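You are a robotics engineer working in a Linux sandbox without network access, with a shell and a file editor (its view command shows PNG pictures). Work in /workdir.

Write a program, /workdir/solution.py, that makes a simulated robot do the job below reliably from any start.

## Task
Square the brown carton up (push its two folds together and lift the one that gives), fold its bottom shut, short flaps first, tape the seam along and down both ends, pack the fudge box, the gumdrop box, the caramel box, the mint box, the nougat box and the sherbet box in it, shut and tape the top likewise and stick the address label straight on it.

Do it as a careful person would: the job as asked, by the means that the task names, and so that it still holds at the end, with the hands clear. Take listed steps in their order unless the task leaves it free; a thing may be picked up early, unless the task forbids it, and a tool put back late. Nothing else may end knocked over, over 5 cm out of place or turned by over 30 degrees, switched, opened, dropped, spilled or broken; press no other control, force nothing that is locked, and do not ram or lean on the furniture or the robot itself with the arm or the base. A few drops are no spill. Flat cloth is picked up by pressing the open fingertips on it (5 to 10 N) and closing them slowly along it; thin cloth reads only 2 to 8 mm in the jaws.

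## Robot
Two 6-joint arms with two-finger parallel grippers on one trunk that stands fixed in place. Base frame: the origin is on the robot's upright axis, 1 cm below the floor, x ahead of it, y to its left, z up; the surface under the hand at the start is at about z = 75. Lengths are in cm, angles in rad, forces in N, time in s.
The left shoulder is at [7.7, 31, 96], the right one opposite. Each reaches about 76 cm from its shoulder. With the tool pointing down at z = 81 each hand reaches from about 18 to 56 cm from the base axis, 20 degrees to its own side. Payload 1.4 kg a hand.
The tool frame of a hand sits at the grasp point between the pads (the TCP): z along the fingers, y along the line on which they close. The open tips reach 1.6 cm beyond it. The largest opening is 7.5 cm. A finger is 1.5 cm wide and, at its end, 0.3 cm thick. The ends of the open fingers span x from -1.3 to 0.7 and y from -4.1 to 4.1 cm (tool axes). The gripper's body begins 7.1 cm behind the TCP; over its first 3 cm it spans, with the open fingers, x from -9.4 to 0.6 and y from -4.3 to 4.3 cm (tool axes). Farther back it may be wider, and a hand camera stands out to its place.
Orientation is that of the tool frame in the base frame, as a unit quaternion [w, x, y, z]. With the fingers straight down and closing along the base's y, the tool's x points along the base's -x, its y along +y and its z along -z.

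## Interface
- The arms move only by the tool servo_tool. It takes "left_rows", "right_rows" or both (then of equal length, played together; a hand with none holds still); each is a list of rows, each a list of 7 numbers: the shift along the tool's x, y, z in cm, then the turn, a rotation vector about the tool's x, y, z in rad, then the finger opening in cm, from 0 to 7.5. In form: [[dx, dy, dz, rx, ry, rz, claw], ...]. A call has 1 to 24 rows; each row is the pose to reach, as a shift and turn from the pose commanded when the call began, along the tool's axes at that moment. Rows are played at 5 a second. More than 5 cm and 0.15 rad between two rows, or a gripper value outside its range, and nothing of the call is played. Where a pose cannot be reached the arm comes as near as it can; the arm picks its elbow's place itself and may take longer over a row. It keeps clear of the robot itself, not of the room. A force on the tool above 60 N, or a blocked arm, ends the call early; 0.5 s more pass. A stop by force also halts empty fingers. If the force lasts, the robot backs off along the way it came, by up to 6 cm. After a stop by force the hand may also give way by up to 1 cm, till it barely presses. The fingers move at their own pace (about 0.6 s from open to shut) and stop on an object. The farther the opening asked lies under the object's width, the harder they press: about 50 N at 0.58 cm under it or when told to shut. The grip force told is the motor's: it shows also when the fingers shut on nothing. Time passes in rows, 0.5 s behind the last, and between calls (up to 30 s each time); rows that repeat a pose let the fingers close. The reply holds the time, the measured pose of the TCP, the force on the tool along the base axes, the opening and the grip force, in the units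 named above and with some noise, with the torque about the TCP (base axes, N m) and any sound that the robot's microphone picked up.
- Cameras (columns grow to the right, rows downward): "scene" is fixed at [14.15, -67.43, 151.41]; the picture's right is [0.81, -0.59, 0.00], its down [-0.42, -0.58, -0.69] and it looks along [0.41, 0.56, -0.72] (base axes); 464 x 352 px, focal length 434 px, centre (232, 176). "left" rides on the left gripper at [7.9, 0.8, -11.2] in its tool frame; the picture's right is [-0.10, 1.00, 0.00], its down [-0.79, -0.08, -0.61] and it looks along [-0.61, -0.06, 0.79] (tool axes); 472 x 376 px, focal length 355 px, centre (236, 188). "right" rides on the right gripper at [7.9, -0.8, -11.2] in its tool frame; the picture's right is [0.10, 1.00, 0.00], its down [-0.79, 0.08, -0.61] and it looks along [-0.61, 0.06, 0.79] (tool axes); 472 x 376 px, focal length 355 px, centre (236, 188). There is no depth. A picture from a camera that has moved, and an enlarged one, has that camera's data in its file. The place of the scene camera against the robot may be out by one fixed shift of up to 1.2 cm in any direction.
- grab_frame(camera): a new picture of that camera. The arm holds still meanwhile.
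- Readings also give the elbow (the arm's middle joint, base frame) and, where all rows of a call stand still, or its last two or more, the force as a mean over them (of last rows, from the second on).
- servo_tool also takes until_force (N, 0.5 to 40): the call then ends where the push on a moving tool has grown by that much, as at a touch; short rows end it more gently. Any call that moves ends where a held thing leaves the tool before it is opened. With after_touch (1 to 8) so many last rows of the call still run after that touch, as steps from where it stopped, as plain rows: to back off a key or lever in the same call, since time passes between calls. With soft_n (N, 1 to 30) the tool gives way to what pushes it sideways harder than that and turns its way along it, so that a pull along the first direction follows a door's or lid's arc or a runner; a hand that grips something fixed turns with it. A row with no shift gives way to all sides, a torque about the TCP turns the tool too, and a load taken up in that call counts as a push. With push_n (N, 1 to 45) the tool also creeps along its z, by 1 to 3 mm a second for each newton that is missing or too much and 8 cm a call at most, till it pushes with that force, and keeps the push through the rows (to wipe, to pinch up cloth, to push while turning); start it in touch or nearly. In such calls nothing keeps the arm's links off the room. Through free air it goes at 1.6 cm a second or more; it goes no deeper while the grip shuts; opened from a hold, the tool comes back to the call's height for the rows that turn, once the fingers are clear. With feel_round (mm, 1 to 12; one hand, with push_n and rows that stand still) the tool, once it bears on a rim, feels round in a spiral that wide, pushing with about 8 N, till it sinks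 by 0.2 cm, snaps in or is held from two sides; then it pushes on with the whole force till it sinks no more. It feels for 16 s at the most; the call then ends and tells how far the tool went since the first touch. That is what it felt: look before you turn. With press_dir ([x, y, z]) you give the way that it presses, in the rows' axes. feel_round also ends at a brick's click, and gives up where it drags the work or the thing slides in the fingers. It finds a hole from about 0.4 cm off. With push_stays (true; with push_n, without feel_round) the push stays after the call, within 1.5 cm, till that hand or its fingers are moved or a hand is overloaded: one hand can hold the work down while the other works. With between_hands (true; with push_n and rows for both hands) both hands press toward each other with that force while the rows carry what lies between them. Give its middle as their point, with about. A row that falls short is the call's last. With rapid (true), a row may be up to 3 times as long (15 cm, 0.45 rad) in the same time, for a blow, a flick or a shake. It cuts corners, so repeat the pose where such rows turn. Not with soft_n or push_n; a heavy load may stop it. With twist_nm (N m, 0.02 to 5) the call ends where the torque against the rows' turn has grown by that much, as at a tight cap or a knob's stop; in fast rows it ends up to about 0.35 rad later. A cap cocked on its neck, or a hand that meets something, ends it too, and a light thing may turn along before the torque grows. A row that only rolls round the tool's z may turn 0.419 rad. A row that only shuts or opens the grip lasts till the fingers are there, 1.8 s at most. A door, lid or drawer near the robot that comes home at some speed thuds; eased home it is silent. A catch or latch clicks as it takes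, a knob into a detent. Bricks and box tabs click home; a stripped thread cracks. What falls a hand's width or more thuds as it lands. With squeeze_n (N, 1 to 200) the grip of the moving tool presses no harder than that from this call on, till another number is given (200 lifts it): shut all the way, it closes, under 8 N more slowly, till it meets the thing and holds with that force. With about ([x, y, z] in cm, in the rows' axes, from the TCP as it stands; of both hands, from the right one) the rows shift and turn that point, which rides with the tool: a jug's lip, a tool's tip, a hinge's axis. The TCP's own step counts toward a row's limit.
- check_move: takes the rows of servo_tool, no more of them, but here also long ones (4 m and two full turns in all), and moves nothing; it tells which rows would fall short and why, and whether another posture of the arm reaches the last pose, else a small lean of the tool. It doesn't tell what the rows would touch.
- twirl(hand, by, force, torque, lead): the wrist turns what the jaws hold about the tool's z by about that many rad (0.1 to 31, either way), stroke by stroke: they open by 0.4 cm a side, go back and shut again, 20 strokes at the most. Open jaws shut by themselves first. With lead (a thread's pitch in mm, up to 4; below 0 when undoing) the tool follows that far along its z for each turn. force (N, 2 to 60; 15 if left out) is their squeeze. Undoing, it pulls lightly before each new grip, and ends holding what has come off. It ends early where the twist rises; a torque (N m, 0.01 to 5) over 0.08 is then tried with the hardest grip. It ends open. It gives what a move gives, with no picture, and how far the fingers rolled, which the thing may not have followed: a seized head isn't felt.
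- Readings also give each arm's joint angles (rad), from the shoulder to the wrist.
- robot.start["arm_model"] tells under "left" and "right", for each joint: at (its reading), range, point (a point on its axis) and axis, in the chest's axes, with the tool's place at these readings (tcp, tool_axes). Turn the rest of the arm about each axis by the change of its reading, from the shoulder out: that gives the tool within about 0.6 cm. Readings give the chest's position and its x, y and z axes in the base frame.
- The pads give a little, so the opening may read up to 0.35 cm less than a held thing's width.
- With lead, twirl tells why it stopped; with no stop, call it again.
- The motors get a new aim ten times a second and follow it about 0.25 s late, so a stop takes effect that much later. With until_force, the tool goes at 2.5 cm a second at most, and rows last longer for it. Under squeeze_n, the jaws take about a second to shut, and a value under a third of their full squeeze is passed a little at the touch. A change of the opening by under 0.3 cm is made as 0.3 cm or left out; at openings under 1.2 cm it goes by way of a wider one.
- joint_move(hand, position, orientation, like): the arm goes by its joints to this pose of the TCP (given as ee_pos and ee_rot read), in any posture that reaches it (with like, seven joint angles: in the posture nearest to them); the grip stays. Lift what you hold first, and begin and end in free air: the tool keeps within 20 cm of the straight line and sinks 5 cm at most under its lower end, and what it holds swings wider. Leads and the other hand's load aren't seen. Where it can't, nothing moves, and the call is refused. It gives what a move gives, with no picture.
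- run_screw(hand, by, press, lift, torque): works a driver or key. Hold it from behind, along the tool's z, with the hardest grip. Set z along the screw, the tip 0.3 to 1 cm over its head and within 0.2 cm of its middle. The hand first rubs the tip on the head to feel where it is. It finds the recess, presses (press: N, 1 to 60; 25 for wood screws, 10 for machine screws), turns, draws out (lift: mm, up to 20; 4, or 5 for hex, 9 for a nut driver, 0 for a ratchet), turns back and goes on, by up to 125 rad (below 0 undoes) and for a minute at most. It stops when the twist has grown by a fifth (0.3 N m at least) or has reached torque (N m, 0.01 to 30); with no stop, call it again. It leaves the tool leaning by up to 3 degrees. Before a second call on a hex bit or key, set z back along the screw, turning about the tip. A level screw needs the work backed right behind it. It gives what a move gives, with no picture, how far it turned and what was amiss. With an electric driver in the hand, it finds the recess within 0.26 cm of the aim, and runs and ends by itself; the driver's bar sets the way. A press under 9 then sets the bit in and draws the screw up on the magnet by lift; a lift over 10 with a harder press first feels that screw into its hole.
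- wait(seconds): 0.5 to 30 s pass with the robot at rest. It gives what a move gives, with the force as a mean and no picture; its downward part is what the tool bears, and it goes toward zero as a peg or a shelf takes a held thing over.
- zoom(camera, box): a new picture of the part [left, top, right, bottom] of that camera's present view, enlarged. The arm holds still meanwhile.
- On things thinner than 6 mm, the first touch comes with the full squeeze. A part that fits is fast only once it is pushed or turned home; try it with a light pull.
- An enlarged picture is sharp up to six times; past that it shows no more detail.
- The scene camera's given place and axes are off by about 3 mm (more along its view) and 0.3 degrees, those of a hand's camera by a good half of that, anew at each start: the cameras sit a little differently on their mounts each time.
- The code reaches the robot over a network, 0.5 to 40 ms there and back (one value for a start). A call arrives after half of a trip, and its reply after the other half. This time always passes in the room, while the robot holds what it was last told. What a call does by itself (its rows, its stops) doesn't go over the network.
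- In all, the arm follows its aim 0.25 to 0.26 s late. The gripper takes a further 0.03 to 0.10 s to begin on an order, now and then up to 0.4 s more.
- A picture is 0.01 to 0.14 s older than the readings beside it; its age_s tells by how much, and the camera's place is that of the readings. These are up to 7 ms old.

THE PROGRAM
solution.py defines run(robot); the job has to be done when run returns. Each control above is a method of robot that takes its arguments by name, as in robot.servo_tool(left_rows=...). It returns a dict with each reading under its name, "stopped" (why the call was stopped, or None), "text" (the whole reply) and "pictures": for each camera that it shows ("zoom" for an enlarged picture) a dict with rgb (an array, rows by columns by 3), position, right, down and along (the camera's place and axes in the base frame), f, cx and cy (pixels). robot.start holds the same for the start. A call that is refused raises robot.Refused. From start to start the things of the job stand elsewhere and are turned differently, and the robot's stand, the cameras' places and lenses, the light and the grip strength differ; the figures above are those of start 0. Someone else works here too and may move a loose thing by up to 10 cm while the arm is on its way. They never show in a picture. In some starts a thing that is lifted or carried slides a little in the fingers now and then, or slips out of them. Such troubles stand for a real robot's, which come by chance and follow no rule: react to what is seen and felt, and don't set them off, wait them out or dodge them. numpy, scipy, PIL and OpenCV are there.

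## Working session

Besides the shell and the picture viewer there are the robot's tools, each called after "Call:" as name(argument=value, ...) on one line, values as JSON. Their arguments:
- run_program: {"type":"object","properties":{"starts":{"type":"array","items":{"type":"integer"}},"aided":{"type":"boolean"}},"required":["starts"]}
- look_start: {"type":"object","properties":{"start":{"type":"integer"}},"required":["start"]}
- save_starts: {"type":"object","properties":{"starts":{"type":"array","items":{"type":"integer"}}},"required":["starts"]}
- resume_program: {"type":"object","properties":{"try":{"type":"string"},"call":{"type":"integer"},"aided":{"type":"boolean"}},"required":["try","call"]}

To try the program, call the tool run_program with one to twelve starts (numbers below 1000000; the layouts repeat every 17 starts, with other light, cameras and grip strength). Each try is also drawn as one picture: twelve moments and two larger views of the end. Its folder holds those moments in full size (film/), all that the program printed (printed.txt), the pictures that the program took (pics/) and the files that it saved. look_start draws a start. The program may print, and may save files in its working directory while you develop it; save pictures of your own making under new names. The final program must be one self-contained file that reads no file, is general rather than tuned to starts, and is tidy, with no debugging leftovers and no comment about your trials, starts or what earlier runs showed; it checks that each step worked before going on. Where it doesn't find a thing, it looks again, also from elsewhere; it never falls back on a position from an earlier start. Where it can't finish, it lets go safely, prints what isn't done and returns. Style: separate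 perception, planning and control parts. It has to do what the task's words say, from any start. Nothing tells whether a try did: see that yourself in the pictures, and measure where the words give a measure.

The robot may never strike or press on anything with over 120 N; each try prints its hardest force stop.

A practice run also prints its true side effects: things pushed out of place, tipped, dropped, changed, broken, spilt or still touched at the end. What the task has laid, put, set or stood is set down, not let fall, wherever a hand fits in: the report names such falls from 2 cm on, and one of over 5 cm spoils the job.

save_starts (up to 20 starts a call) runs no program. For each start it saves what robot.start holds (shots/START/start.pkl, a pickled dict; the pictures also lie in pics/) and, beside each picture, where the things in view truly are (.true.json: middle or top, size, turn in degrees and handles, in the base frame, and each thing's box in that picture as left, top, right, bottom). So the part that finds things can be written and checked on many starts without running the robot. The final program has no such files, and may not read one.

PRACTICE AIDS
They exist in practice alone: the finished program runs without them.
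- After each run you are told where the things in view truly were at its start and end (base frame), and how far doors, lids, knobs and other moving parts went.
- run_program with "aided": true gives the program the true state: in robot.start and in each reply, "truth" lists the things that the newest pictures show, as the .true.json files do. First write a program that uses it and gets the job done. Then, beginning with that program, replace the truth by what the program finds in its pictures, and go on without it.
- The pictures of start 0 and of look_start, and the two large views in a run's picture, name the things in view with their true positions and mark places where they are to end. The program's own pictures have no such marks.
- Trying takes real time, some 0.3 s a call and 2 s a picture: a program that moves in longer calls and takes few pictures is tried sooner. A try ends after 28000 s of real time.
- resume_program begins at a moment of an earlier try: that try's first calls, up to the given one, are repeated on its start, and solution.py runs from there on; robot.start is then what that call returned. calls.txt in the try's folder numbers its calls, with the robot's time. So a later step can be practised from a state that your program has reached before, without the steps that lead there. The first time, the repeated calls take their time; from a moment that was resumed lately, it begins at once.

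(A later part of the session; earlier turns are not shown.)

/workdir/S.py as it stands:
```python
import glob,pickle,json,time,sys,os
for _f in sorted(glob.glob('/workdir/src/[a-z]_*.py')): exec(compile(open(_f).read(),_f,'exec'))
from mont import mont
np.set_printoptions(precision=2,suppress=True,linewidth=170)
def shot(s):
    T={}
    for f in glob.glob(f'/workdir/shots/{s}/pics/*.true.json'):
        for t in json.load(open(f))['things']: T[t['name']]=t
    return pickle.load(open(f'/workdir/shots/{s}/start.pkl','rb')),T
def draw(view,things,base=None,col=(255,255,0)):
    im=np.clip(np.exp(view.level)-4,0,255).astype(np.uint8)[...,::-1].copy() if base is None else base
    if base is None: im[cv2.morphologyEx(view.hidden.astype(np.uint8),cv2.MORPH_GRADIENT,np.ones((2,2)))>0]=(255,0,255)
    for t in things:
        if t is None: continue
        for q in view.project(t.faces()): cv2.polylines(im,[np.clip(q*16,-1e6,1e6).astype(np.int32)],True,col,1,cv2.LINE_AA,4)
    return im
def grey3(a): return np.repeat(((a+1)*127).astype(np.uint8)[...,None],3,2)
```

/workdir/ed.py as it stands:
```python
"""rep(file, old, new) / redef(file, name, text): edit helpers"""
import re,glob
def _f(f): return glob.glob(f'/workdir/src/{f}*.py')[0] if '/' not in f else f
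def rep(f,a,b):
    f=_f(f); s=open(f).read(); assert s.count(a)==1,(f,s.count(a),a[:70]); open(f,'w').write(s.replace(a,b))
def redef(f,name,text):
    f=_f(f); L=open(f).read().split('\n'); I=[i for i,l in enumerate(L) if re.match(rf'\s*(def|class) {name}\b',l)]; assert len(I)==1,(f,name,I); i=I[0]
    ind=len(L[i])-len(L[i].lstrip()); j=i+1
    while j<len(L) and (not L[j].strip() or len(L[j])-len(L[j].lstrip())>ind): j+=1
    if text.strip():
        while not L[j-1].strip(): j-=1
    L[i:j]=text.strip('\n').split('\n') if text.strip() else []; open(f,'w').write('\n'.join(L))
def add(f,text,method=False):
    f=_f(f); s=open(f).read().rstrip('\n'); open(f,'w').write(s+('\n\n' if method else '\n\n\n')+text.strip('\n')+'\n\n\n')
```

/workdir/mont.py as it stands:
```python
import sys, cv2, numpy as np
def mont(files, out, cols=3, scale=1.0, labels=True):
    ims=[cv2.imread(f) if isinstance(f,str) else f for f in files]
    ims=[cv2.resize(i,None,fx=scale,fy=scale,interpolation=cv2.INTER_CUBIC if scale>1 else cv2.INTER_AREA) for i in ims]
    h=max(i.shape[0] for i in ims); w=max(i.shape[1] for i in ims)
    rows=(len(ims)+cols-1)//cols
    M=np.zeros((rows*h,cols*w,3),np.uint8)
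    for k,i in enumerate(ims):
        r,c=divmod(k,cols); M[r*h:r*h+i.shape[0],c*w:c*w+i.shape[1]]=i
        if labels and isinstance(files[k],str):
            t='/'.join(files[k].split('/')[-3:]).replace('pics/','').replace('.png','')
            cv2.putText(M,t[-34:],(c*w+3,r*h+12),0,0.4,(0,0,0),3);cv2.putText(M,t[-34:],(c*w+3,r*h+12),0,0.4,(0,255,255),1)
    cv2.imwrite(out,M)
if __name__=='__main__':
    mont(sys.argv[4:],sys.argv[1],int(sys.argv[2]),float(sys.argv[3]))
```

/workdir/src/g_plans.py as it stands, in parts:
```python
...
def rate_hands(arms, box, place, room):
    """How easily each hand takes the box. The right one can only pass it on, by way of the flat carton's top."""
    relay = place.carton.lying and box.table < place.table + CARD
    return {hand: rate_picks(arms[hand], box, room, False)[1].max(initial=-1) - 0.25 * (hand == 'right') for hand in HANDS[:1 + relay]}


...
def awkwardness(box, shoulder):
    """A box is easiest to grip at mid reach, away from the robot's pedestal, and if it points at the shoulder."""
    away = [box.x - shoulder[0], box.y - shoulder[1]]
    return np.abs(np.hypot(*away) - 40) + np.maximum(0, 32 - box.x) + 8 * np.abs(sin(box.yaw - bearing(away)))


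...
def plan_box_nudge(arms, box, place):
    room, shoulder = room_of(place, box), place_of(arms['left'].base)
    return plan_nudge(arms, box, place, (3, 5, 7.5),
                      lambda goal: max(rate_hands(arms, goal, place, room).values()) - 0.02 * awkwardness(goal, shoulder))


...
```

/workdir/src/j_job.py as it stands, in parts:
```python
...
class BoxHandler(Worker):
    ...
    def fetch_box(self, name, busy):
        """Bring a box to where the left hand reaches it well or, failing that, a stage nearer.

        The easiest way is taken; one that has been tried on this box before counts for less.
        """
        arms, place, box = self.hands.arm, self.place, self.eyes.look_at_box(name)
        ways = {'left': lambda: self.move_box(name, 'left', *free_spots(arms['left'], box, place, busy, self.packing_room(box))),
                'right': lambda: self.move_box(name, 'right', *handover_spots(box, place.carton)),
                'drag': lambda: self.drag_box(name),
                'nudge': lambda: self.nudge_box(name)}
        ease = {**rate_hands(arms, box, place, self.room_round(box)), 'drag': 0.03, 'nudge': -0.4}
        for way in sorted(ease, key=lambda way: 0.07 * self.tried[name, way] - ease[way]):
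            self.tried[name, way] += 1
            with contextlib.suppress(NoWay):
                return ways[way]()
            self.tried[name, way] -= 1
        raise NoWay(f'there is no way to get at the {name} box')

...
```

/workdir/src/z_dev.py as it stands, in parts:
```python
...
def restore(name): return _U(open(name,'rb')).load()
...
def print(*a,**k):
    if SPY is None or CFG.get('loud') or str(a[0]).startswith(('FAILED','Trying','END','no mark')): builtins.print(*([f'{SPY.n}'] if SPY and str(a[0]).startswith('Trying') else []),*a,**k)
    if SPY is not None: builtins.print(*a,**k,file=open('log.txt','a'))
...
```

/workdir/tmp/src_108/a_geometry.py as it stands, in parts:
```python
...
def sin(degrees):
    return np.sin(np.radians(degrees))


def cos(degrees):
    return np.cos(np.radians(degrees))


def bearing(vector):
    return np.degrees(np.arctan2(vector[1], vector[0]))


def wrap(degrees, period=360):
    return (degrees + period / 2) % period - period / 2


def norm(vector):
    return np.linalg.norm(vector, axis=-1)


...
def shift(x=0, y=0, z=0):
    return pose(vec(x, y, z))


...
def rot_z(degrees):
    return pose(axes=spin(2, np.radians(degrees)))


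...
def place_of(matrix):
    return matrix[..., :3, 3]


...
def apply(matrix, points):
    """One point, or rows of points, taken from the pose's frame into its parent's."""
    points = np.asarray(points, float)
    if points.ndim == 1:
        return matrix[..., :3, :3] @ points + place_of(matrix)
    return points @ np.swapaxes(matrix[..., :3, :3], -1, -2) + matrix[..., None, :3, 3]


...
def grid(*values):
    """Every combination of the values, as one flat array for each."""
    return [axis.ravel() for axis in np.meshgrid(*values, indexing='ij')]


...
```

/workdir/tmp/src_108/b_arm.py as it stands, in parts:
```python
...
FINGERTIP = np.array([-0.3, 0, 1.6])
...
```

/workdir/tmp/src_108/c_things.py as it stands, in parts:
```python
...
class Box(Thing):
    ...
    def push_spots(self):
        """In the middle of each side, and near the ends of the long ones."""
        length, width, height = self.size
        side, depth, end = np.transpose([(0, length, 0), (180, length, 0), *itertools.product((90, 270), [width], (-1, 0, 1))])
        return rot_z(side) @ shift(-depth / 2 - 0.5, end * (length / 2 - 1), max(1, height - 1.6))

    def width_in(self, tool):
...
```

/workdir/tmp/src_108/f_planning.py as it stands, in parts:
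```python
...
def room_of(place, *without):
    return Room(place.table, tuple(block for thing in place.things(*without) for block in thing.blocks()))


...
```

```bash
cd /workdir && sed -n '/^#1/,$p' runs/108_start133/log.txt | grep -v "let_go\|draw_back\|sync" | cut -c1-150 | sed -n '71,150p' | grep -v "drag_box:\(9\|10\)" | awk 'NR<60'; ./show pushed tip_grip rate_picks
```

```text
   447 sherbet (71.3,4.2,97) [6.9 4.6 2.9] (array([ 0.1,  0.4, -0.1]), -2, [4.5, 6.8, 2.8])
   453 sherbet (71.4,4.1,99) [6.8 4.5 2.8] (array([ 0.1,  0.2, -0.1]), 0, [4.5, 6.8, 2.8])
   457 . drag_box:7 | l tip -13.7 22.2 3.0 lag -1.2 -2.1 -4.2 F -1 -4 6 g0.0/36
   478 sherbet (71.1,4.4,99) [6.9 4.5 2.8] (array([-0. ,  0.3, -0.1]), 0, [4.5, 6.8, 2.8])
   484 sherbet (71.1,4.5,99) [6.8 4.5 2.8] (array([-0. ,  0.5, -0.1]), 0, [4.5, 6.8, 2.8])
   488 . drag_box:7 | l tip -14.3 22.0 2.9 lag -0.8 -2.4 -4.0 F -2 -4 6 g0.0/36
   509 sherbet (70.8,4.7,100) [6.8 4.5 2.8] (array([-0. ,  0.5, -0.1]), 0, [4.5, 6.8, 2.8])
   515 sherbet (70.8,4.7,100) [6.8 4.5 2.8] (array([-0. ,  0.4, -0.1]), 0, [4.5, 6.8, 2.8])
   519 . drag_box:7 | l tip -14.4 21.7 2.9 lag -1.2 -2.1 -3.9 F -3 -8 8 g0.0/36
   540 sherbet (70.6,4.9,100) [6.8 4.5 2.8] (array([-0.1,  0.5, -0.1]), 0, [4.5, 6.8, 2.8])
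   546 sherbet (70.7,4.8,100) [6.8 4.5 2.8] (array([ 0. ,  0.4, -0.1]), 0, [4.5, 6.8, 2.8])
   550 . lower:4 | l tip -9.2 22.2 3.4 lag 0.1 0.1 0.3 F 1 2 -1 g0.0/36
   551 . lower:4 | l tip -8.8 22.5 2.3 lag -0.3 -0.1 -0.8 F -1 -4 3 g0.0/36
   552 . nudge:7 | l tip -16.6 21.3 5.6 lag 0.0 0.1 0.1 F -1 -0 -2 g0.0/37
   560 sherbet (72.3,10.8,77) [6.9 4.5 2.8] (array([-0.1,  0.4, -0.1]), 0, [4.5, 6.8, 2.8])
   565 sherbet (72.2,10.7,76) [6.8 4.5 2.8] (array([-0.1,  0.3, -0.1]), -1, [4.5, 6.8, 2.8])
   567 . drag_box:7 | l tip -20.3 23.4 2.9 lag -0.8 -2.2 -3.7 F -0 0 5 g0.0/36
   588 sherbet (68.9,11.7,78) [6.7 2.8 4.4] (array([ 0.1,  0.5, -0.1]), 1, [4.5, 6.8, 2.8])
   593 sherbet (68.7,11.3,77) [6.8 2.8 4.5] (array([-0. ,  0.1, -0.1]), 0, [4.5, 6.8, 2.8])
   595 . lower:4 | l tip -19.8 15.7 4.8 lag 0.1 0.4 0.6 F -0 -3 2 g0.0/36
   596 . lower:4 | l tip -19.6 16.1 3.1 lag -0.1 0.2 0.3 F -2 -6 2 g0.0/36
   597 . nudge:7 | l tip -18.4 23.8 7.3 lag 0.2 0.1 0.1 F 2 4 -1 g0.0/36
   605 sherbet (71.7,10.7,80) [6.7 2.8 4.4] (array([-0.9,  0.4,  0.7]), 0, [4.5, 6.8, 2.8])
   610 sherbet (71.8,10.9,79) [6.7 2.8 4.4] (array([-0.9,  0.6,  0.7]), -1, [4.5, 6.8, 2.8])
   612 . drag_box:7 | l tip -20.9 22.1 2.9 lag -0.3 -1.3 -2.0 F -3 -4 4 g0.0/36
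   633 sherbet (72.5,10.6,80) [6.9 4.5 2.8] (array([-0.2,  0.3, -0.1]), 0, [4.5, 6.8, 2.8])
   638 sherbet (72.6,10.6,81) [6.8 4.5 2.8] (array([-0. ,  0.4, -0.1]), 1, [4.5, 6.8, 2.8])
   641 . lower:4 | l tip -15.1 22.5 3.1 lag 0.2 0.2 0.6 F -3 -6 2 g0.0/36
   642 . lower:4 | l tip -14.9 22.8 1.4 lag 0.2 0.0 0.4 F 1 2 -0 g0.0/36
   643 . nudge:7 | l tip -22.5 23.9 5.1 lag 0.2 0.3 0.6 F -1 0 -1 g0.0/36
   651 sherbet (74.3,16.5,73) [6.9 4.5 2.8] (array([-0.1,  0.2, -0.1]), 0, [4.5, 6.8, 2.8])
   653 . drag_box:7 | l tip -26.0 25.8 3.0 lag -0.6 -2.4 -3.8 F -1 -8 7 g0.0/36
   674 sherbet (70.9,17.7,73) [6.8 2.8 4.5] (array([ 0. ,  0.5, -0.1]), -44, [4.5, 6.8, 2.8])
   679 sherbet (70.8,17.7,74) [6.8 2.8 4.5] (array([-0. ,  0.4, -0.1]), -43, [4.5, 6.8, 2.8])
   681 . lower:4 | l tip -30.8 19.6 4.8 lag 0.1 0.3 0.6 F -2 -3 2 g0.0/36
   682 . lower:4 | l tip -30.7 19.9 3.1 lag 0.0 0.3 0.4 F -1 -4 2 g0.0/36
   683 . nudge:7 | l tip -27.7 27.1 7.3 lag 0.1 0.1 0.1 F 2 4 -2 g0.0/36
FAILED make room for the carton 686 Trouble('it did not work in several tries') until:2263 < gather_boxes:2436 < run:3268
   687 end T(49.5,-10.8,-87) t89 c2 
# c_things.py
    def pushed(self, spot, far):
        """The thing after a push along x of a frame that is given in its own. Unless that aims at its footing, it turns."""
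        middle, radius = self.footing
        ahead, beside, _ = apply(inverse(spot), middle) + 1e-4
        lever = beside + radius ** 2 / beside
        pivot = spot @ shift(ahead, lever)
        return self.moved_to(self.frame @ pivot @ rot_z(np.degrees(far / lever)) @ inverse(pivot))
# b_arm.py
def tip_grip(attitude, way):
    """Above 0 if a fingertip that presses this way touches with its rubber end."""
    edge, side, end = np.moveaxis(unit(way) @ attitude[..., :3, :3], -1, 0)
    return np.where(end > 0, 1 - np.hypot(edge / np.where(edge > 0, 0.64, 0.45), side / 0.9), -1)
# g_plans.py
def rate_picks(arm, box, room, neat):
    """The grasps that can be had, as tool poses in the box's frame, and the comfort of each."""
    along, pitch, flip = grid(np.linspace(-1, 1, 7) * (box.size[0] / 2 - 1.7), np.arange(-78, 79, 6), [0, 180])
    roll, skew = grid([0], [0, -6, 6]) if neat else grid([0, -9, 9, -18, 18], [0, -7, 7, -14, 14, -21, 21])
    grasps = box_grasps(box, along[:, None], pitch[:, None], flip[:, None], roll, skew)
    fits = ((np.abs(along)[:, None] + box.size[1] / 2 * np.abs(sin(skew)) < box.size[0] / 2 - 1.6)
            & (box.size[1] + np.abs(sin(skew)) + 1.2 < OPEN * cos(skew) * cos(roll))
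            & (OPEN * np.abs(sin(roll)) + 1.1 < box.size[2]))
    comfort = np.full(fits.shape, -np.inf)
    comfort[fits] = rate_paths(arm, from_above(box.frame @ grasps[fits], 5), room.plus(grasped=box.blocks()), OPEN, 0)
    comfort -= 0.022 * np.abs(roll) + 0.001 * skew ** 2
    usable = np.flatnonzero(np.isfinite(comfort).any(1))
    return grasps[usable, comfort[usable].argmax(1)], (comfort.max(1) - 0.03 * along ** 2 - 0.001 * np.abs(pitch))[usable]
```

```bash
cd /workdir && export PYTHONPATH=$PYTHONPATH:. OMP_NUM_THREADS=1 OPENBLAS_NUM_THREADS=1 && ls runs/108_start133/*.pkl | grep -v look | head; ./show wrap angle_between Thing room_round | head -70; grep -n "^def " src/a_geometry.py | cut -c1-100
```

```text
runs/108_start133/fail.pkl
runs/108_start133/mark0.pkl
runs/108_start133/mark1.pkl
runs/108_start133/plays.pkl
# a_geometry.py
def wrap(degrees, period=360):
    return (degrees + period / 2) % period - period / 2
# c_things.py
class Thing:
    """Something on the table. While it is being looked for, its fields may be arrays of guesses."""
    x: float
    y: float
    table: float
    yaw: float
    scale: float = 1.

    frame = property(lambda self: shift(self.x, self.y, self.table) @ rot_z(self.yaw))
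    place = property(lambda self: vec(self.x, self.y, self.table))

    def point(self, along, across, up):
        return self.place + (self.frame[..., :3, :3] @ vec(along, across, up)[..., None])[..., 0]

    def way(self, along, across, up):
        return self.point(along, across, up) - self.place

    def moved_to(self, frame):
        return replace(self, x=frame[0, 3], y=frame[1, 3], yaw=bearing(frame[:3, 0]))

    def is_near(self, other, distance, angle):
        return norm(self.place - other.place) < distance and abs(wrap(self.yaw - other.yaw)) < angle

    def ground(self):
        """Points just over the table under the corners and sides of its blocks."""
        points = np.vstack([apply(block.frame, block.half * vec(*grid([-1, 0, 1], [-1, 0, 1]), 0)) for block in self.blocks()])
        return vec(points[:, 0], points[:, 1], self.table + 1.5)

    def pushed(self, spot, far):
        """The thing after a push along x of a frame that is given in its own. Unless that aims at its footing, it turns."""
        middle, radius = self.footing
        ahead, beside, _ = apply(inverse(spot), middle) + 1e-4
        lever = beside + radius ** 2 / beside
        pivot = spot @ shift(ahead, lever)
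        return self.moved_to(self.frame @ pivot @ rot_z(np.degrees(far / lever)) @ inverse(pivot))

    def patch(self, along, across, step=3.):
        """Points just over the table that cover a rectangle, given by its limits in this thing's frame."""
        spans = [np.linspace(*limits, int(np.ptp(limits) / step) + 2) for limits in (along, across)]
        return apply(self.frame, vec(*grid(*spans), 1.5))
# j_job.py
    def room_round(self, box):
        """The light carton gets a wide berth, as a mere brush would shift it or bend a flap."""
        carton = self.place.carton
        return self.room(box, carton).plus(carton.blocks(), spare=0 if carton.lying else 1.8)
23:def sin(degrees):
27:def cos(degrees):
31:def bearing(vector):
35:def wrap(degrees, period=360):
39:def norm(vector):
43:def unit(vector):
48:def spin(axis, radians):
58:def pose(place=(0, 0, 0), axes=np.eye(3)):
65:def vec(x, y, z):
69:def shift(x=0, y=0, z=0):
73:def rot_x(degrees):
77:def rot_y(degrees):
81:def rot_z(degrees):
85:def twist(values):
90:def place_of(matrix):
94:def inverse(matrix):
99:def apply(matrix, points):
107:def turn_between(first, second):
111:def blend(first, second, part):
116:def grid(*values):
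153:def in_steps(paths, step, turn):
```

```bash
cd /workdir && export PYTHONPATH=$PYTHONPATH:. OMP_NUM_THREADS=1 OPENBLAS_NUM_THREADS=1 && cp -r src tmp/src_111 && python - <<'E'
from ed import *
rep('c_','''        """In the middle of each side, and near the ends of the long ones."""
        length, width, height = self.size
        side, depth, end = np.transpose([(0, length, 0), (180, length, 0), *itertools.product((90, 270), [width], (-1, 0, 1))])
        return rot_z(side) @ shift(-depth / 2 - 0.5, end * (length / 2 - 1), max(1, height - 1.6))
''','''        """In the middle and near the ends of each side, so low that the box does not topple."""
        side, end = grid(np.arange(4), [-1, 0, 1])
        return rot_z(90 * side) @ shift(-self.size[side % 2] / 2 - 0.5, end * (self.size[1 - side % 2] / 2 - 1.1), 1.2)
''')
rep('g_',"8 * np.abs(sin(box.yaw - bearing(away)))","0.11 * np.abs(wrap(box.yaw - bearing(away), 180))")
E
./build; cat > tmp/nu.py <<'E'
from S import *
import sys,time
job=restore('runs/108_start133/fail.pkl'); place=job.place; arms=job.hands.arm
sh=place_of(arms['left'].base)
def simulate(box,tools,r=3.6,mu=0.2):
    tips=apply(tools,FINGERTIP) if np.ndim(FINGERTIP)==1 else None
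    tips=np.array([apply(t,FINGERTIP) for t in tools[1:-1]])[:,:2]+np.random.randn(2)*0.3
    path=np.vstack([np.linspace(a,b,40) for a,b in zip(tips,tips[1:])])
    x,y,yaw=box.x,box.y,np.radians(box.yaw); h=box.size[:2]/2
    for p in path:
        for _ in range(3):
            R=np.array([[np.cos(yaw),-np.sin(yaw)],[np.sin(yaw),np.cos(yaw)]])
            q=R.T@(p-[x,y]); c=np.clip(q,-h,h); d=np.linalg.norm(q-c)
            if d>=0.5 or d==0: break
            n=(c-q)/d; m=c[0]*n[1]-c[1]*n[0]
            k=(0.5-d)/(1+m*m/r**2)
            v=R@n*k; x+=v[0];y+=v[1];yaw+=k*m/r**2
    return replace(box,x=x,y=y,yaw=np.degrees(yaw))
np.random.seed(0)
cases=[(73,2.9,95),(70.7,4.8,100),(68.5,15.7,87),(72,10,76),(70,-5,60),(66,25,90),(71,-12,110)]
for n in list(place.boxes):
    if n!='sherbet' and place.boxes[n].x>55: print('far',n,place.boxes[n].place.round(0))
for c in cases:
    box=replace(place.boxes['sherbet'],x=c[0],y=c[1],yaw=c[2],shape=(6.8,4.5,2.8),scale=1.)
    out=[]
    for i in range(6):
        place.boxes['sherbet']=box
        r=rate_hands(arms,box,place,room_of(place,box))
        out.append('(%.0f,%.0f,%.0f) %s'%(box.x,box.y,box.yaw,{k[0]:round(v,2) for k,v in r.items() if v>-1}))
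        if max(r.values())>-0.3: break
        try: hand,goal,tools=plan_box_nudge(arms,box,place)
        except NoWay: out.append('noway'); break
        out.append('%s>[%.0f,%.0f,%.0f]'%(hand[0],goal.x,goal.y,goal.yaw))
        box=simulate(box,tools)
    print(*out)
E
time python tmp/nu.py
```

```text
far caramel [62. 38. 74.]
(73,3,95) {} r>[72,7,121] (72,7,124) {'l': np.float64(-0.45)} r>[67,13,124] (66,12,140) {'l': np.float64(0.22)}
(71,5,100) {} r>[69,9,126] (69,8,127) {'l': np.float64(-0.04)}
(68,16,87) {} l>[67,22,125] (67,22,127) {'l': np.float64(0.16)}
(72,10,76) {} l>[72,14,102] (72,15,99) {} l>[76,18,158] (77,18,149) {} l>[76,16,172] (76,16,169) {} l>[77,19,169] (77,19,171) {} l>[76,16,171] (76,16,166) {} l>[76,13,166]
(70,-5,60) {'r': np.float64(-0.5)} r>[68,-2,21] (68,-2,18) {'r': np.float64(-0.15)}
(66,25,90) {'l': np.float64(-0.6)} l>[70,27,149] (70,27,147) {'l': np.float64(0.13)}
(71,-12,110) {} r>[69,-8,136] (69,-9,136) {'r': np.float64(-0.69)} r>[70,-4,-165] (71,-4,190) {'r': np.float64(-0.28)}
real	0m17.669s
user	0m16.178s
sys	0m1.114s
```

```bash
cd /workdir && export PYTHONPATH=$PYTHONPATH:. OMP_NUM_THREADS=1 OPENBLAS_NUM_THREADS=1 && grep -n "plan_nudge\|awkwardness" src/*.py | cut -c1-190; python - <<'E'
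from ed import *
redef('g_','awkwardness','''def awkwardness(box, shoulder):
    """A box is easiest to grip at mid reach, away from the robot's pedestal, and if it points at the shoulder."""
    away = [box.x - shoulder[0], box.y - shoulder[1]]
    far, askew = np.hypot(*away), np.abs(wrap(box.yaw - bearing(away), 180))
    return np.abs(far - 40) + 2 * np.maximum(0, far - 70) + np.maximum(0, 32 - box.x) + 0.1 * askew
''')
E
./build; python - <<'E'
import re
s=open('tmp/nu.py').read()
s=s.replace("for n in list(place.boxes)","cases=[(72,10,76)]+[(6+d*cos(b),30+d*sin(b),b+a) for d,b,a in zip(np.random.uniform(66,74,14),np.random.uniform(-35,-8,14),np.random.uniform(40,140,14))]\nfor n in list(place.boxes)").replace("round(v,2)","float(round(v,2))")
open('tmp/nu.py','w').write(s)
E
time python tmp/nu.py
```

```text
src/g_plans.py:325:def awkwardness(box, shoulder):
src/g_plans.py:331:def plan_nudge(arms, thing, place, lengths, merit):
src/g_plans.py:354:    return plan_nudge(arms, box, place, (3, 5, 7.5),
src/g_plans.py:355:                      lambda goal: max(rate_hands(arms, goal, place, room).values()) - 0.02 * awkwardness(goal, shoulder))
src/g_plans.py:367:    return plan_nudge(arms, place.gun, place, (4, 8, 13), merit)
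src/g_plans.py:379:    gain = awkwardness(box, shoulder) - awkwardness(stages[-1], shoulder)
far caramel [62. 38. 74.]
(72,10,76) {} l>[72,14,102] (72,15,98) {} l>[71,22,98] (70,22,109) {'l': -0.47} l>[74,26,167] (74,26,162) {'l': 0.01}
(65,-8,59) {'r': -0.27}
(66,-9,49) {'r': -0.15}
(64,-10,32) {'r': -0.18}
(75,15,105) {} l>[73,22,105] (73,22,96) {} l>[73,24,111] (73,25,107) {} l>[76,29,166] (76,29,161) {'l': -0.28}
(73,13,72) {} l>[71,9,46] (71,9,54) {} r>[69,12,15] (69,12,14) {'l': -0.04}
(76,16,85) {} l>[74,12,60] (75,11,65) {} l>[71,5,65] (71,4,65) {} r>[68,8,6] (68,8,12) {'l': -0.03, 'r': -0.58}
(75,20,33) {'l': -0.69} l>[74,23,-6] (74,23,-3) {'l': 0.01}
(77,13,88) {} l>[77,21,88] (78,20,84) {} l>[78,23,69] (78,23,69) {} l>[76,16,69] (75,15,70) {} l>[76,20,95] (76,20,94) {} l>[75,27,94] (76,27,83) {} l>[76,32,108]
(74,2,79) {} r>[74,4,94] (74,4,95) {} r>[74,9,95] (74,9,99) {} l>[73,16,99] (72,16,101) {} l>[76,19,160] (76,19,154) {} l>[73,12,154] (73,12,157) {'l': -0.02}
(73,13,88) {} l>[73,16,103] (73,16,100) {} l>[72,24,100] (72,23,101) {} l>[75,27,160] (77,27,153) {'l': -0.48} l>[76,25,176] (76,25,173) {'l': -0.05}
(67,-8,103) {} r>[68,-2,64] (68,-2,62) {'r': -0.47} l>[71,-4,23] (70,-4,26) {'r': -0.25}
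(73,9,90) {} l>[73,16,90] (73,16,92) {} l>[72,19,107] (72,19,108) {'l': -0.7} l>[76,23,166] (77,23,157) {} l>[74,16,157] (74,17,157) {'l': -0.02}
(66,-6,45) {'r': -0.15}
(78,18,74) {} l>[77,13,74] (77,13,64) {} l>[73,6,64] (74,6,75) {} l>[73,4,60] (73,4,66) {} l>[70,-3,66] (70,-3,66) {'r': -0.71} r>[67,1,7] (66,1,23) {'l': -0.43, 'r': -0.13}
real	0m52.864s
user	0m48.561s
sys	0m3.599s
```

```bash
cd /workdir && export PYTHONPATH=$PYTHONPATH:. OMP_NUM_THREADS=1 OPENBLAS_NUM_THREADS=1 && python - <<'E'
from ed import *
rep('j_','''        for way in sorted(ease, key=lambda way: 0.07 * self.tried[name, way] - ease[way]):''','''        for way in sorted(ease, key=lambda way: (0.25 if way == 'drag' else 0.07) * self.tried[name, way] - ease[way]):''')
E
./build; grep -n "^#\|Trying\|FAILED\|gripped\|heard\|left the" runs/108_start120/log.txt | cut -c1-170 | head -80
```

```text
1:#0 look over the  @68 27s
7:#1 lay the tape g @89 2s
13:   117 gripped [(4.6, 4.6), (5.97, 0.2)]
36:   201 gripped [(4.6, 4.5), (5.97, 0.0)]
37:   [202] stopped in row 5 (left hand): the held thing left the tool; the commanded pose is now the measured one
39:Trying again: a move was cut short (stopped in row 5 (left hand): the held thing left the tool; the commanded pose is now the measured one)
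51:   247 gripped [(4.25, 4.6), (7.49, 0.0)]
66:   303 gripped [(4.95, 2.8), (7.49, 0.1)]
71:#2 make room for  @312 12s
103:#3 square the car @371 4s
109:#4 stand it botto @389 1s
127:#5 fold the short @437 4s
160:#6 fold the long  @518 7s
188:   [562] heard: snap
199:#7 tape the botto @583 3s
232:#8 lay the carton @617 2s
238:#9 stand it on it @634 1s
248:#10 spread the top @655 1s
254:   688 gripped [(5.26, 5.0), (4.49, 0.0)]
261:#11 pack the fudge @697 1s
268:   729 gripped [(5.3, 3.8), (4.49, 0.1)]
278:   761 gripped [(5.15, 3.7), (4.49, 0.1)]
285:#12 pack the gumdr @770 3s
291:   [783] heard: crack
292:   785 gripped [(4.13, 7.6), (4.49, 0.0)]
299:#13 pack the caram @794 2s
305:   823 gripped [(4.6, 4.3), (4.49, 0.1)]
312:#14 pack the mint  @832 2s
318:   863 gripped [(4.25, 3.8), (4.49, 0.0)]
319:   [864] stopped in row 5 (left hand): the held thing left the tool; the commanded pose is now the measured one
321:Trying again: a move was cut short (stopped in row 5 (left hand): the held thing left the tool; the commanded pose is now the measured one)
333:   906 gripped [(4.25, 4.1), (7.49, 0.2)]
340:#15 pack the nouga @915 3s
346:   942 gripped [(4.95, 3.4), (7.49, 0.1)]
353:#16 pack the sherb @951 2s
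382:#17 fold the short @1023 9s
410:#18 fold the long  @1086 7s
439:   [1131] heard: snap
479:   [1204] heard: snap
491:#19 tape the top @1229 8s
505:Trying again: the label is not on the carton
510:Trying again: the label is not on the carton
515:Trying again: the label is not on the carton
520:FAILED stick the label on 1299 Trouble('the label is not on the carton') look_at_laid_label:2187 < g:3180 < g:3214 < rub_label_on:3067 < <lambda>:3079
```

```bash
cd /workdir && ./show take_box grip_gently move_box
```

```text
# j_job.py
    def take_box(self, name, hand, pick):
        hands, box = self.hands, self.place.boxes[name]
        hands.travel(OTHER[hand], REST[OTHER[hand]], self.room())
        hands.grip(**{hand: OPEN})
        hands.travel(hand, shift(z=6) @ pick, self.room())
        if not self.eyes.still_there(self.eyes.view(hand), box, lambda view: like_box(view, name, box.place)):
            raise Trouble(f'the {name} box has been moved')
        if hands.lower(hand, pick, [4.8, 4.1, 3.6, 0]) > 1.3:
            raise Trouble(f'a finger has come down on the {name} box')
        if not hands.grip_gently(hand, box.width_in(pick)):
            raise Trouble(f'the fingers do not meet the {name} box')
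        hands.move(**{hand: shift(z=6) @ pick}, step=1.2)
        if not -1 < hands.opening(hand) - box.size[1] < 1.4:
            hands.move(**{hand: pick}, step=1.2)
            raise Trouble(f'the {name} box is not well in the hand')
# h_control.py
    def grip_gently(self, hand, width):
        """Take hold of thin card of about this width; gives whether the fingers met it.

        The jaws close by steps of 0.3 cm, and a whole step into the card would crush it. So single steps are taken
        from ever narrower openings till one ends in a light squeeze, which is then kept up.
        """
        start = min(OPEN - 0.4, width + 0.8)
        while start > width - 0.6:
            self.gap[hand] = start
            self.send({hand: [self.sent[hand]] * 2}, gaps=[start + 0.4, start])
            start = min(start, self.opening(hand) + 0.02)
            self.grip(**{hand: self.opening(hand) - 0.21})
            force = self.reading[f'{hand}_finger_force']
            if force > GENTLE + 0.3:
                self.grip(GENTLE, **{hand: 0})
                return True
            start -= np.clip((GENTLE + 1 - force) / 38, 0.03, 0.1)
        return False
# j_job.py
    def move_box(self, name, hand, goals, merits):
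        hands, place, box = self.hands, self.place, self.place.boxes[name]
        room = self.room_round(box)
        index, pick, put = plan_transfer(hands.arm[hand], box, goals, merits, room, room, OPEN, neat=False)
        with self.carrying_box(name, hand, pick, box_load(box, inverse(put) @ goals[index])):
            hands.travel(hand, shift(z=5) @ put, self.room(box), step=3)
            if hands.lower(hand, put, [3.5, 0]) > 1.5:
                raise Trouble(f'something lies where the {name} box is to go')
        place.boxes[name] = replace(box.moved_to(goals[index]), table=goals[index][2, 3])
        hands.grip(**{hand: OPEN})
        hands.move(**{hand: shift(z=5) @ put})
```

```bash
cd /workdir && sed -n '261,353p' runs/108_start120/log.txt | grep -v "let_go\|draw_back\|sync" | cut -c1-150 | sed -n '1,40p;78,93p'; grep -n "^ *78[0-5]" runs/108_start120/calls.txt | cut -c1-260
```

```text
#11 pack the fudge @697 1s
   702 gumdrop (65.5,25.0,118) [8.1 5.2 2.9] (array([ 0.2,  0.2, -0.1]), 0, [5.2, 8.1, 2.9])
   707 gumdrop (65.6,24.9,117) [8.1 5.2 2.9] (array([ 0.3,  0.1, -0. ]), -1, [5.2, 8.1, 2.9])
   711 . lower:4 | l tip 7.5 25.6 5.4 lag 0.2 0.1 0.2 F 1 1 1 g7.5/0
   712 . lower:4 | l tip 7.6 25.7 4.9 lag 0.2 0.2 0.3 F -2 -3 1 g7.5/0
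   713 . lower:4 | l tip 7.6 25.8 4.6 lag 0.2 0.1 0.2 F -3 -2 0 g7.5/0
   714 . lower:4 | l tip 7.6 25.8 0.9 lag 0.2 0.1 0.1 F 0 -0 2 g7.5/0
   729 gripped [(5.3, 3.8), (4.49, 0.1)]
   730 . take_box:11 | l tip 7.2 25.6 6.1 lag 0.4 0.2 0.7 F -1 -0 -2 g5.3/4
   732 . lower:4 | l tip -19.3 22.4 3.8 lag 0.5 0.4 0.5 F 0 1 1 g5.3/3
   733 . lower:4 | l tip -18.7 22.9 1.0 lag 0.4 0.2 0.3 F -0 -1 2 g5.3/4
   735 . move_box:10 | l tip -18.9 22.9 5.8 lag 0.1 -0.1 0.0 F -0 -0 -2 g7.5/0
   740 gumdrop (40.5,34.8,-169) [8.1 5.2 2.9] (array([ 0. ,  0.3, -0. ]), 0, [5.2, 8.1, 2.9])
   743 . lower:4 | l tip -19.9 21.7 5.1 lag 0.1 0.1 0.0 F -1 -0 1 g7.5/0
   744 . lower:4 | l tip -19.7 21.7 4.4 lag 0.1 0.1 -0.0 F 1 1 1 g7.5/0
   745 . lower:4 | l tip -19.8 21.7 3.8 lag 0.2 0.2 0.0 F -1 -1 2 g7.5/0
   746 . lower:4 | l tip -19.6 21.8 0.3 lag 0.0 0.2 0.0 F -0 1 1 g7.5/0
   761 gripped [(5.15, 3.7), (4.49, 0.1)]
   762 . take_box:11 | l tip -20.0 21.7 6.1 lag 0.2 0.1 0.2 F 2 1 -1 g5.2/4
   764 . pack_box:13 | l tip -1.5 -3.1 4.9 lag -0.0 -0.1 0.3 F -4 1 0 g5.2/3
   765 . pack_box:15 | l tip -1.6 -3.2 1.2 lag 0.1 -0.1 0.3 F 0 1 1 g5.2/3
   767 . pack_box:18 | l tip 0.1 -1.8 22.0 lag -0.0 0.2 0.2 F 4 -0 1 g6.2/0
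  770 see(46.3,5.9,-31) c88 F-2 L-20 | T(45.8,6.0,-32) t0 c88 ft-2 lt-17
   770 in: f[ 7.7  3.1 -2.8]0/0 g[-1.  -2.9 -3.2]-1/3
#12 pack the gumdr @770 3s
   775 caramel (54.6,23.0,89) [6.9 3.  4.6] (array([-0.4,  1. ,  0.6]), -22, [5.2, 7.8, 3.3])
   779 . lower:4 | l tip -1.5 18.3 6.7 lag 0.3 -0.1 0.1 F -4 -2 0 g7.5/0
   780 . lower:4 | l tip -1.5 17.9 5.8 lag 0.5 0.1 0.4 F -3 -1 1 g7.5/0
   781 . lower:4 | l tip -0.8 18.4 6.1 lag 0.0 -0.1 -0.0 F -4 -2 0 g7.5/0
   782 . lower:4 | l tip -1.2 18.1 1.9 lag -0.0 -0.0 0.1 F 0 1 1 g7.5/0
   [783] heard: crack
   785 gripped [(4.13, 7.6), (4.49, 0.0)]
   786 . take_box:11 | l tip -1.4 18.0 7.5 lag 0.2 0.1 0.5 F -1 -1 -2 g4.1/8
   788 . pack_box:13 | l tip 7.9 -1.7 5.9 lag 0.9 -0.1 1.0 F -3 1 1 g4.1/7
   789 . pack_box:15 | l tip 10.4 -1.8 4.9 lag -0.8 -0.2 -1.3 F -4 0 4 g4.1/7
   791 . pack_box:18 | l tip 4.3 -1.0 22.4 lag 0.0 0.0 -0.0 F -2 -1 -2 g5.2/0
  794 see(49.2,4.4,-31) c88 L-20 | T(48.7,4.3,-32) t0 c88 ft-2 lt-17
   794 in: f[ 7.6  3.2 -2.8]0/0 g[-1.1 -2.9 -3.2]-1/3 c[ 8.1 -1.7 -2.9]0/0
#13 pack the caram @794 2s
   799 mint (45.9,48.5,27) [7.3 4.7 2.3] (array([-0.1,  0.3, -0.1]), 2, [4.7, 7.3, 2.3])
   926 . lower:4 | l tip -30.9 28.0 4.7 lag 0.1 0.2 0.1 F -2 -2 1 g7.5/0
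   927 . lower:4 | l tip -31.2 27.4 0.7 lag 0.1 0.4 0.1 F -1 1 2 g7.5/0
   942 gripped [(4.95, 3.4), (7.49, 0.1)]
   943 . take_box:11 | l tip -31.5 27.3 6.6 lag 0.3 0.3 0.2 F -0 -1 -2 g5.0/3
   945 . pack_box:13 | l tip 8.0 -1.8 8.0 lag 0.2 -0.2 0.1 F -5 1 2 g5.0/2
   946 . pack_box:15 | l tip 8.9 -2.0 7.8 lag -0.5 -0.2 -1.4 F -5 2 5 g5.0/3
   948 . pack_box:18 | l tip 3.3 -1.1 22.3 lag -0.0 0.0 0.1 F 1 -1 -2 g6.0/0
  951 see(50.0,3.9,-31) c89 F-2 L-20 | T(49.5,3.8,-31) t0 c88 ft-2 lt-17
   951 in: f[ 7.6  3.2 -2.8]0/0 g[-0.8 -3.4 -3.2]2/3 c[ 8.  -1.9 -2.9]0/0 m[-1.   3.  -3.5]0/3 n[7.7 3.1 0.5]1/0 s[ 8.2 -2.   0.4]0/3
#16 pack the sherb @951 2s
780:780 1255.3 s servo_tool
781:781 1256.0 s servo_tool
782:782 1257.3 s servo_tool
783:783 1258.5 s servo_tool
784:784 1259.2 s servo_tool
785:785 1259.9 s servo_tool
```

```bash
cd /workdir && export PYTHONPATH=$PYTHONPATH:. OMP_NUM_THREADS=1 OPENBLAS_NUM_THREADS=1 && grep -n "caramel" runs/108_start120/log.txt | cut -c1-150; ls runs/108_start120/look07* ; cat tmp/bv.py; ./show look_at_box refit_box fit_box like_box
```

```text
26:   159 caramel (54.1,22.2,108) [7.5 3.3 5. ] (array([-0.6,  1.3,  0.8]), -1, [5.2, 7.8, 3.3])
56:   261 caramel (54.7,22.0,106) [6.8 3.  4.6] (array([0.3, 0.8, 0.6]), -1, [5.2, 7.8, 3.3])
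286:   775 caramel (54.6,23.0,89) [6.9 3.  4.6] (array([-0.4,  1. ,  0.6]), -22, [5.2, 7.8, 3.3])
runs/108_start120/look0702.pkl
runs/108_start120/look0707.pkl
runs/108_start120/look0740.pkl
runs/108_start120/look0770.pkl
runs/108_start120/look0775.pkl
runs/108_start120/look0794.pkl
runs/108_start120/look0799.pkl
"""show what find_box sees in a saved look: bv.py look.pkl [stage]"""
from S import *
import S,sys
d=restore(sys.argv[1]); n=d['a'][0]; P=d['before']; box=P.boxes[n]; t=d['truth'].get(n+' box'); print(box, t and (apply(d['G'],t['centre']),t['yaw']+90,t['tilt']))
ag=S.agreement; T=[]
def a(th,s):
    r=ag(th,s); v=s.view; im=np.clip(np.exp(v.level)-4,0,255).astype(np.uint8)[...,::-1].copy(); lk=np.dstack([(127+127*s.likeness).astype(np.uint8)]*3).copy()
    for f in th.faces(): cv2.polylines(lk,[np.rint(v.project(f)).astype(np.int32)],True,(0,0,255),1)
    c=v.project(place_of(th.middle)); h=8*v.focal/norm(place_of(v.frame)-th.place); M=np.array([[80/h,0,80-c[0]*80/h],[0,80/h,80-c[1]*80/h]])
    o=np.vstack([cv2.warpAffine(x,M,(160,160)) for x in (im,lk)]); cv2.putText(o,'%.2f %.2f'%r,(3,175),0,.45,(0,255,0)); T.append(o); return r
S.agreement=a; hv=[]; k=0
for sh in d['shots']:
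    v=d['cal'].view(sh)
    if sh.camera!='scene': hv.append(v); continue
    b=find_box(n,box,(4,13,26)[k],[w.beside(P.carton) for w in hv+[v]],P.things(box)); k+=1; print(b,len(T))
    if b: break
cv2.imwrite('tmp/m.png',np.hstack(T[:8]))
# i_eyes.py
    def look_at_box(self, name):
        place, box = self.place, self.place.boxes[name]
        place.boxes[name] = self.look_for(box, lambda reach, views: find_box(name, box, reach, views, place.things(box)),
                                          HANDS if box.y < 5 else ('left', 'left'), 0)
        return place.boxes[name]
# e_find.py
def like_box(view, name, place):
    """Likeness to the box's two colours or, less so, to its white; the print on it is filled in. Glare tells nothing."""
    _, hue, band_hue = BOXES[name]
    table_light = np.percentile(view.sample(view.light, view.project(place + ring(7.5, 0, 24))), 60)
    white = np.maximum(0.7 * ramp(view.light - table_light, 0.03, 0.13), 0.5 * (view.light > 5.48)) * (norm(view.tint) < 0.25)
    likeness = np.maximum.reduce([like_hue(view, hue), like_hue(view, band_hue), white])
    size = int(0.5 * view.focal / norm(place_of(view.frame) - place)) * 2 + 1
    return 2 * cv2.morphologyEx(likeness, cv2.MORPH_CLOSE, cv2.getStructuringElement(cv2.MORPH_ELLIPSE, (size, size))) - 1
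```

```bash
cd /workdir && export PYTHONPATH=$PYTHONPATH:. OMP_NUM_THREADS=1 OPENBLAS_NUM_THREADS=1 && rm -f tmp/m.png; python tmp/bv.py runs/108_start120/look0775.pkl; ./show find_box look_for
```

```text
Box(x=np.float64(54.74943061032205), y=np.float64(22.037373943678492), table=np.float64(74.45438213228674), yaw=np.float64(105.73988336938162), scale=np.float64(0.9106274780429761), shape=(np.float64(7.5), np.float64(3.25), np.float64(5.0))) (array([54.98, 21.99, 76.15]), -69.0, 0)
Box(x=np.float64(54.628865404316755), y=np.float64(22.955036690881162), table=np.float64(74.45438213228674), yaw=np.float64(88.74691462392101), scale=np.float64(0.925968317144644), shape=(np.float64(7.5), np.float64(3.25), np.float64(5.0))) 2
# e_find.py
def find_box(name, expected, reach, views, others):
    """The named box within reach of where it is expected, but not on one of the other things.

    Only a wide search reckons that it may lie on another face.
    """
    size, hue, _ = BOXES[name]
    guesses = around(expected, reach, 1, [0])
    free = np.all([block.distance(guesses.place + UP) > 1.2 for thing in others for block in thing.blocks()], 0)
    if not free.any():
        return None
    guesses = replace(guesses, x=guesses.x[free], y=guesses.y[free], yaw=expected.yaw)
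    seed, contrast = best_contrast(guesses, views, [like_hue(view, hue) for view in views],
                                   np.vstack([ring(1.3, 2), ring(2.6, 1.5)]), ring(6.5, 2, 16))
    if contrast < 0.1:
        return None
    best, best_score = None, 0
    for shape in np.take(size, [(0, 1, 2), (0, 2, 1), (1, 2, 0)]) if reach > 10 else [expected.shape]:
        box, score = fit_seed(replace(seed, scale=1., shape=tuple(shape)), dict(x=1.2, y=1.2, yaw=50, scale=0.05), views,
                              lambda view: like_box(view, name, seed.place))
        if score > 1.35 * best_score:
            best, best_score = box, score
    return best
# i_eyes.py
    def look_for(self, thing, find, hands, height):
        """Find a thing again from two sides. If it is not where it was, search farther afield, with idle arms out of the way."""
        middle, views = thing.faces().reshape(-1, 3).mean(0), []
        for reach, distances in ((4, (18, 30)), (13, (28, 45)), (26, (38, 58)))[thing in self.fallen:]:
            for hand in HANDS:
                if reach > 10 and hand not in hands and not self.hands.busy(hand):
                    self.hands.travel(hand, REST[hand], room_of(self.place))
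            for hand in hands:
                views += self.glance(hand, middle, np.add(distances, height), views, steepness=30)
            found = find(reach, [view.beside(self.place.carton) for view in views + [self.close_up(middle, 20 + height + 2 * reach)]])
            if found:
                return found
        raise Trouble(f'the {type(thing).__name__.lower()} is not to be seen')
```

View /workdir/tmp/m.png

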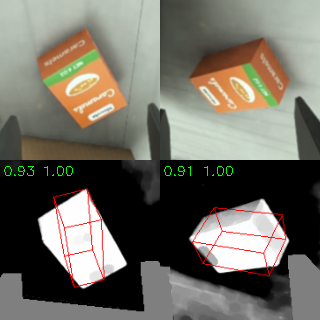

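```bash
cd /workdir && export PYTHONPATH=$PYTHONPATH:. OMP_NUM_THREADS=1 OPENBLAS_NUM_THREADS=1 && rm -f tmp/m.png; sed -n 20,27p runs/108_start120/log.txt | cut -c1-200; python tmp/bv.py runs/108_start120/look0159.pkl | sed 's/np.float64//g'; ./show fit_seed agreement check_boxes; cat tmp/bv2.py | head -30
```

```text
   138 . drag_box:9 | l tip -27.2 17.7 3.0 lag -1.5 -2.1 -3.2 F 2 4 2 g0.0/40
   139 . drag_box:10 | l tip -27.1 17.8 7.1 lag -0.2 -0.1 -0.2 F 1 2 -1 g0.0/40
   147 nougat (66.9,12.0,80) [8.2 4.6 2.9] (array([ 0.4,  0.1, -0.1]), -1, [4.6, 8.3, 2.9])
   149 . drag_box:7 | l tip -26.2 17.9 2.9 lag -0.4 -2.0 -2.6 F -1 -2 4 g0.0/40
   150 . drag_box:9 | l tip -27.5 12.0 2.8 lag -0.8 -2.9 -2.9 F 2 4 3 g0.0/40
   151 . drag_box:10 | l tip -27.8 12.1 6.7 lag -0.1 0.1 0.2 F -1 -3 -1 g0.0/40
   159 caramel (54.1,22.2,108) [7.5 3.3 5. ] (array([-0.6,  1.3,  0.8]), -1, [5.2, 7.8, 3.3])
   164 nougat (60.9,13.5,81) [8.1 4.5 2.8] (array([ 0.2,  0.1, -0.1]), 0, [4.6, 8.3, 2.9])
Box(x=(53.88366635103696), y=(20.484347578911954), table=(74.45438213228674), yaw=(113.32805528200517), scale=(0.8755494539370597), shape=((7.5), (3.25), (5.0))) (array([54.68, 20.99, 76.15]), -71.0, 0)
Box(x=(54.10168773640072), y=(22.247375369307186), table=(74.45438213228674), yaw=(108.36887815943076), scale=(1.0013239088714945), shape=((7.5), (3.25), (5.0))) 3
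# e_find.py
def fit_seed(seed, spread, views, likeness):
    """Fit a roughly found thing; gives it and its score, or None if the pictures do not bear it out."""
    sightings = [Sighting(view, likeness(view)) for view in best_views(seed, views)]
    if not sightings:
        return None, 0
    thing, score = search(seed, spread, sightings)
    thing = refine(thing, {name: 3 if name == 'yaw' else sigma / 3 for name, sigma in spread.items()}, sightings)
    if np.median([agreement(thing, sighting)[0] for sighting in sightings]) < 0.7:
        return None, 0
    return thing, score
# d_vision.py
def agreement(thing, sighting):
    """The share of the thing's visible outline that looks like it, and the share of it that is visible."""
    view, corners = sighting.view, thing.faces().reshape(-1, 3)
    pixels = np.clip(view.project(corners), -view.size, 2 * view.size)
    spots = np.stack(grid(*np.linspace(pixels.min(0), pixels.max(0), 40).T), -1)
    spots = spots[beyond_outline(apply(inverse(view.frame), thing.faces()), view.rays(spots)) < 0]
    likeness = view.sample(sighting.likeness, spots) * view.shows(spots)
    return (likeness > 0).sum() / max(1, (likeness != 0).sum()), (likeness != 0).sum() / max(1, len(spots))
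# i_eyes.py
    def check_boxes(self):
        """Look over the boxes on the table, and find again those that do not show where they were."""
        boxes = self.place.boxes
        middle = np.mean([box.place for box in boxes.values()], 0)
        views = self.glance('left', middle, (38, 55), steepness=55) + [self.close_up(middle, 55)]
        for name, box in list(boxes.items()):
            seen = [agreement(box, Sighting(view, like_box(view, name, box.place))) for view in views]
            matches = [match for match, visible in seen if visible > 0.5]
            if box in self.fallen or max(matches, default=1) < 0.6:
                with contextlib.suppress(Trouble):
                    self.look_at_box(name)
from S import *
import S,sys
d=restore(sys.argv[1]); n=d['a'][0]; P=d['before']; box=P.boxes[n]
bc=S.best_contrast
def b(*a):
    r=bc(*a); print('seed',r[0].place.round(1),round(r[1],2)); return r
S.best_contrast=b
print([(k,v.place[:2].round(1)) for k,v in P.boxes.items()], P.carton.place, P.carton.yaw,[sh.camera for sh in d['shots']])
hv=[];k=0
for sh in d['shots']:
    v=d['cal'].view(sh); px=v.project(place_of(box.middle)+ring(1.5,1.4)); t=v.sample(v.tint,px); print(sh.camera,np.degrees(np.arctan2(t[:,1],t[:,0])).round(),norm(t).round(2),v.sample(v.hidden,px).sum(),v.shows(px).sum())
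    if sh.camera!='scene': hv.append(v); continue
    print(find_box(n,box,(4,13,26)[k],[w.beside(P.carton) for w in hv+[v]],P.things(box))); k+=1
```

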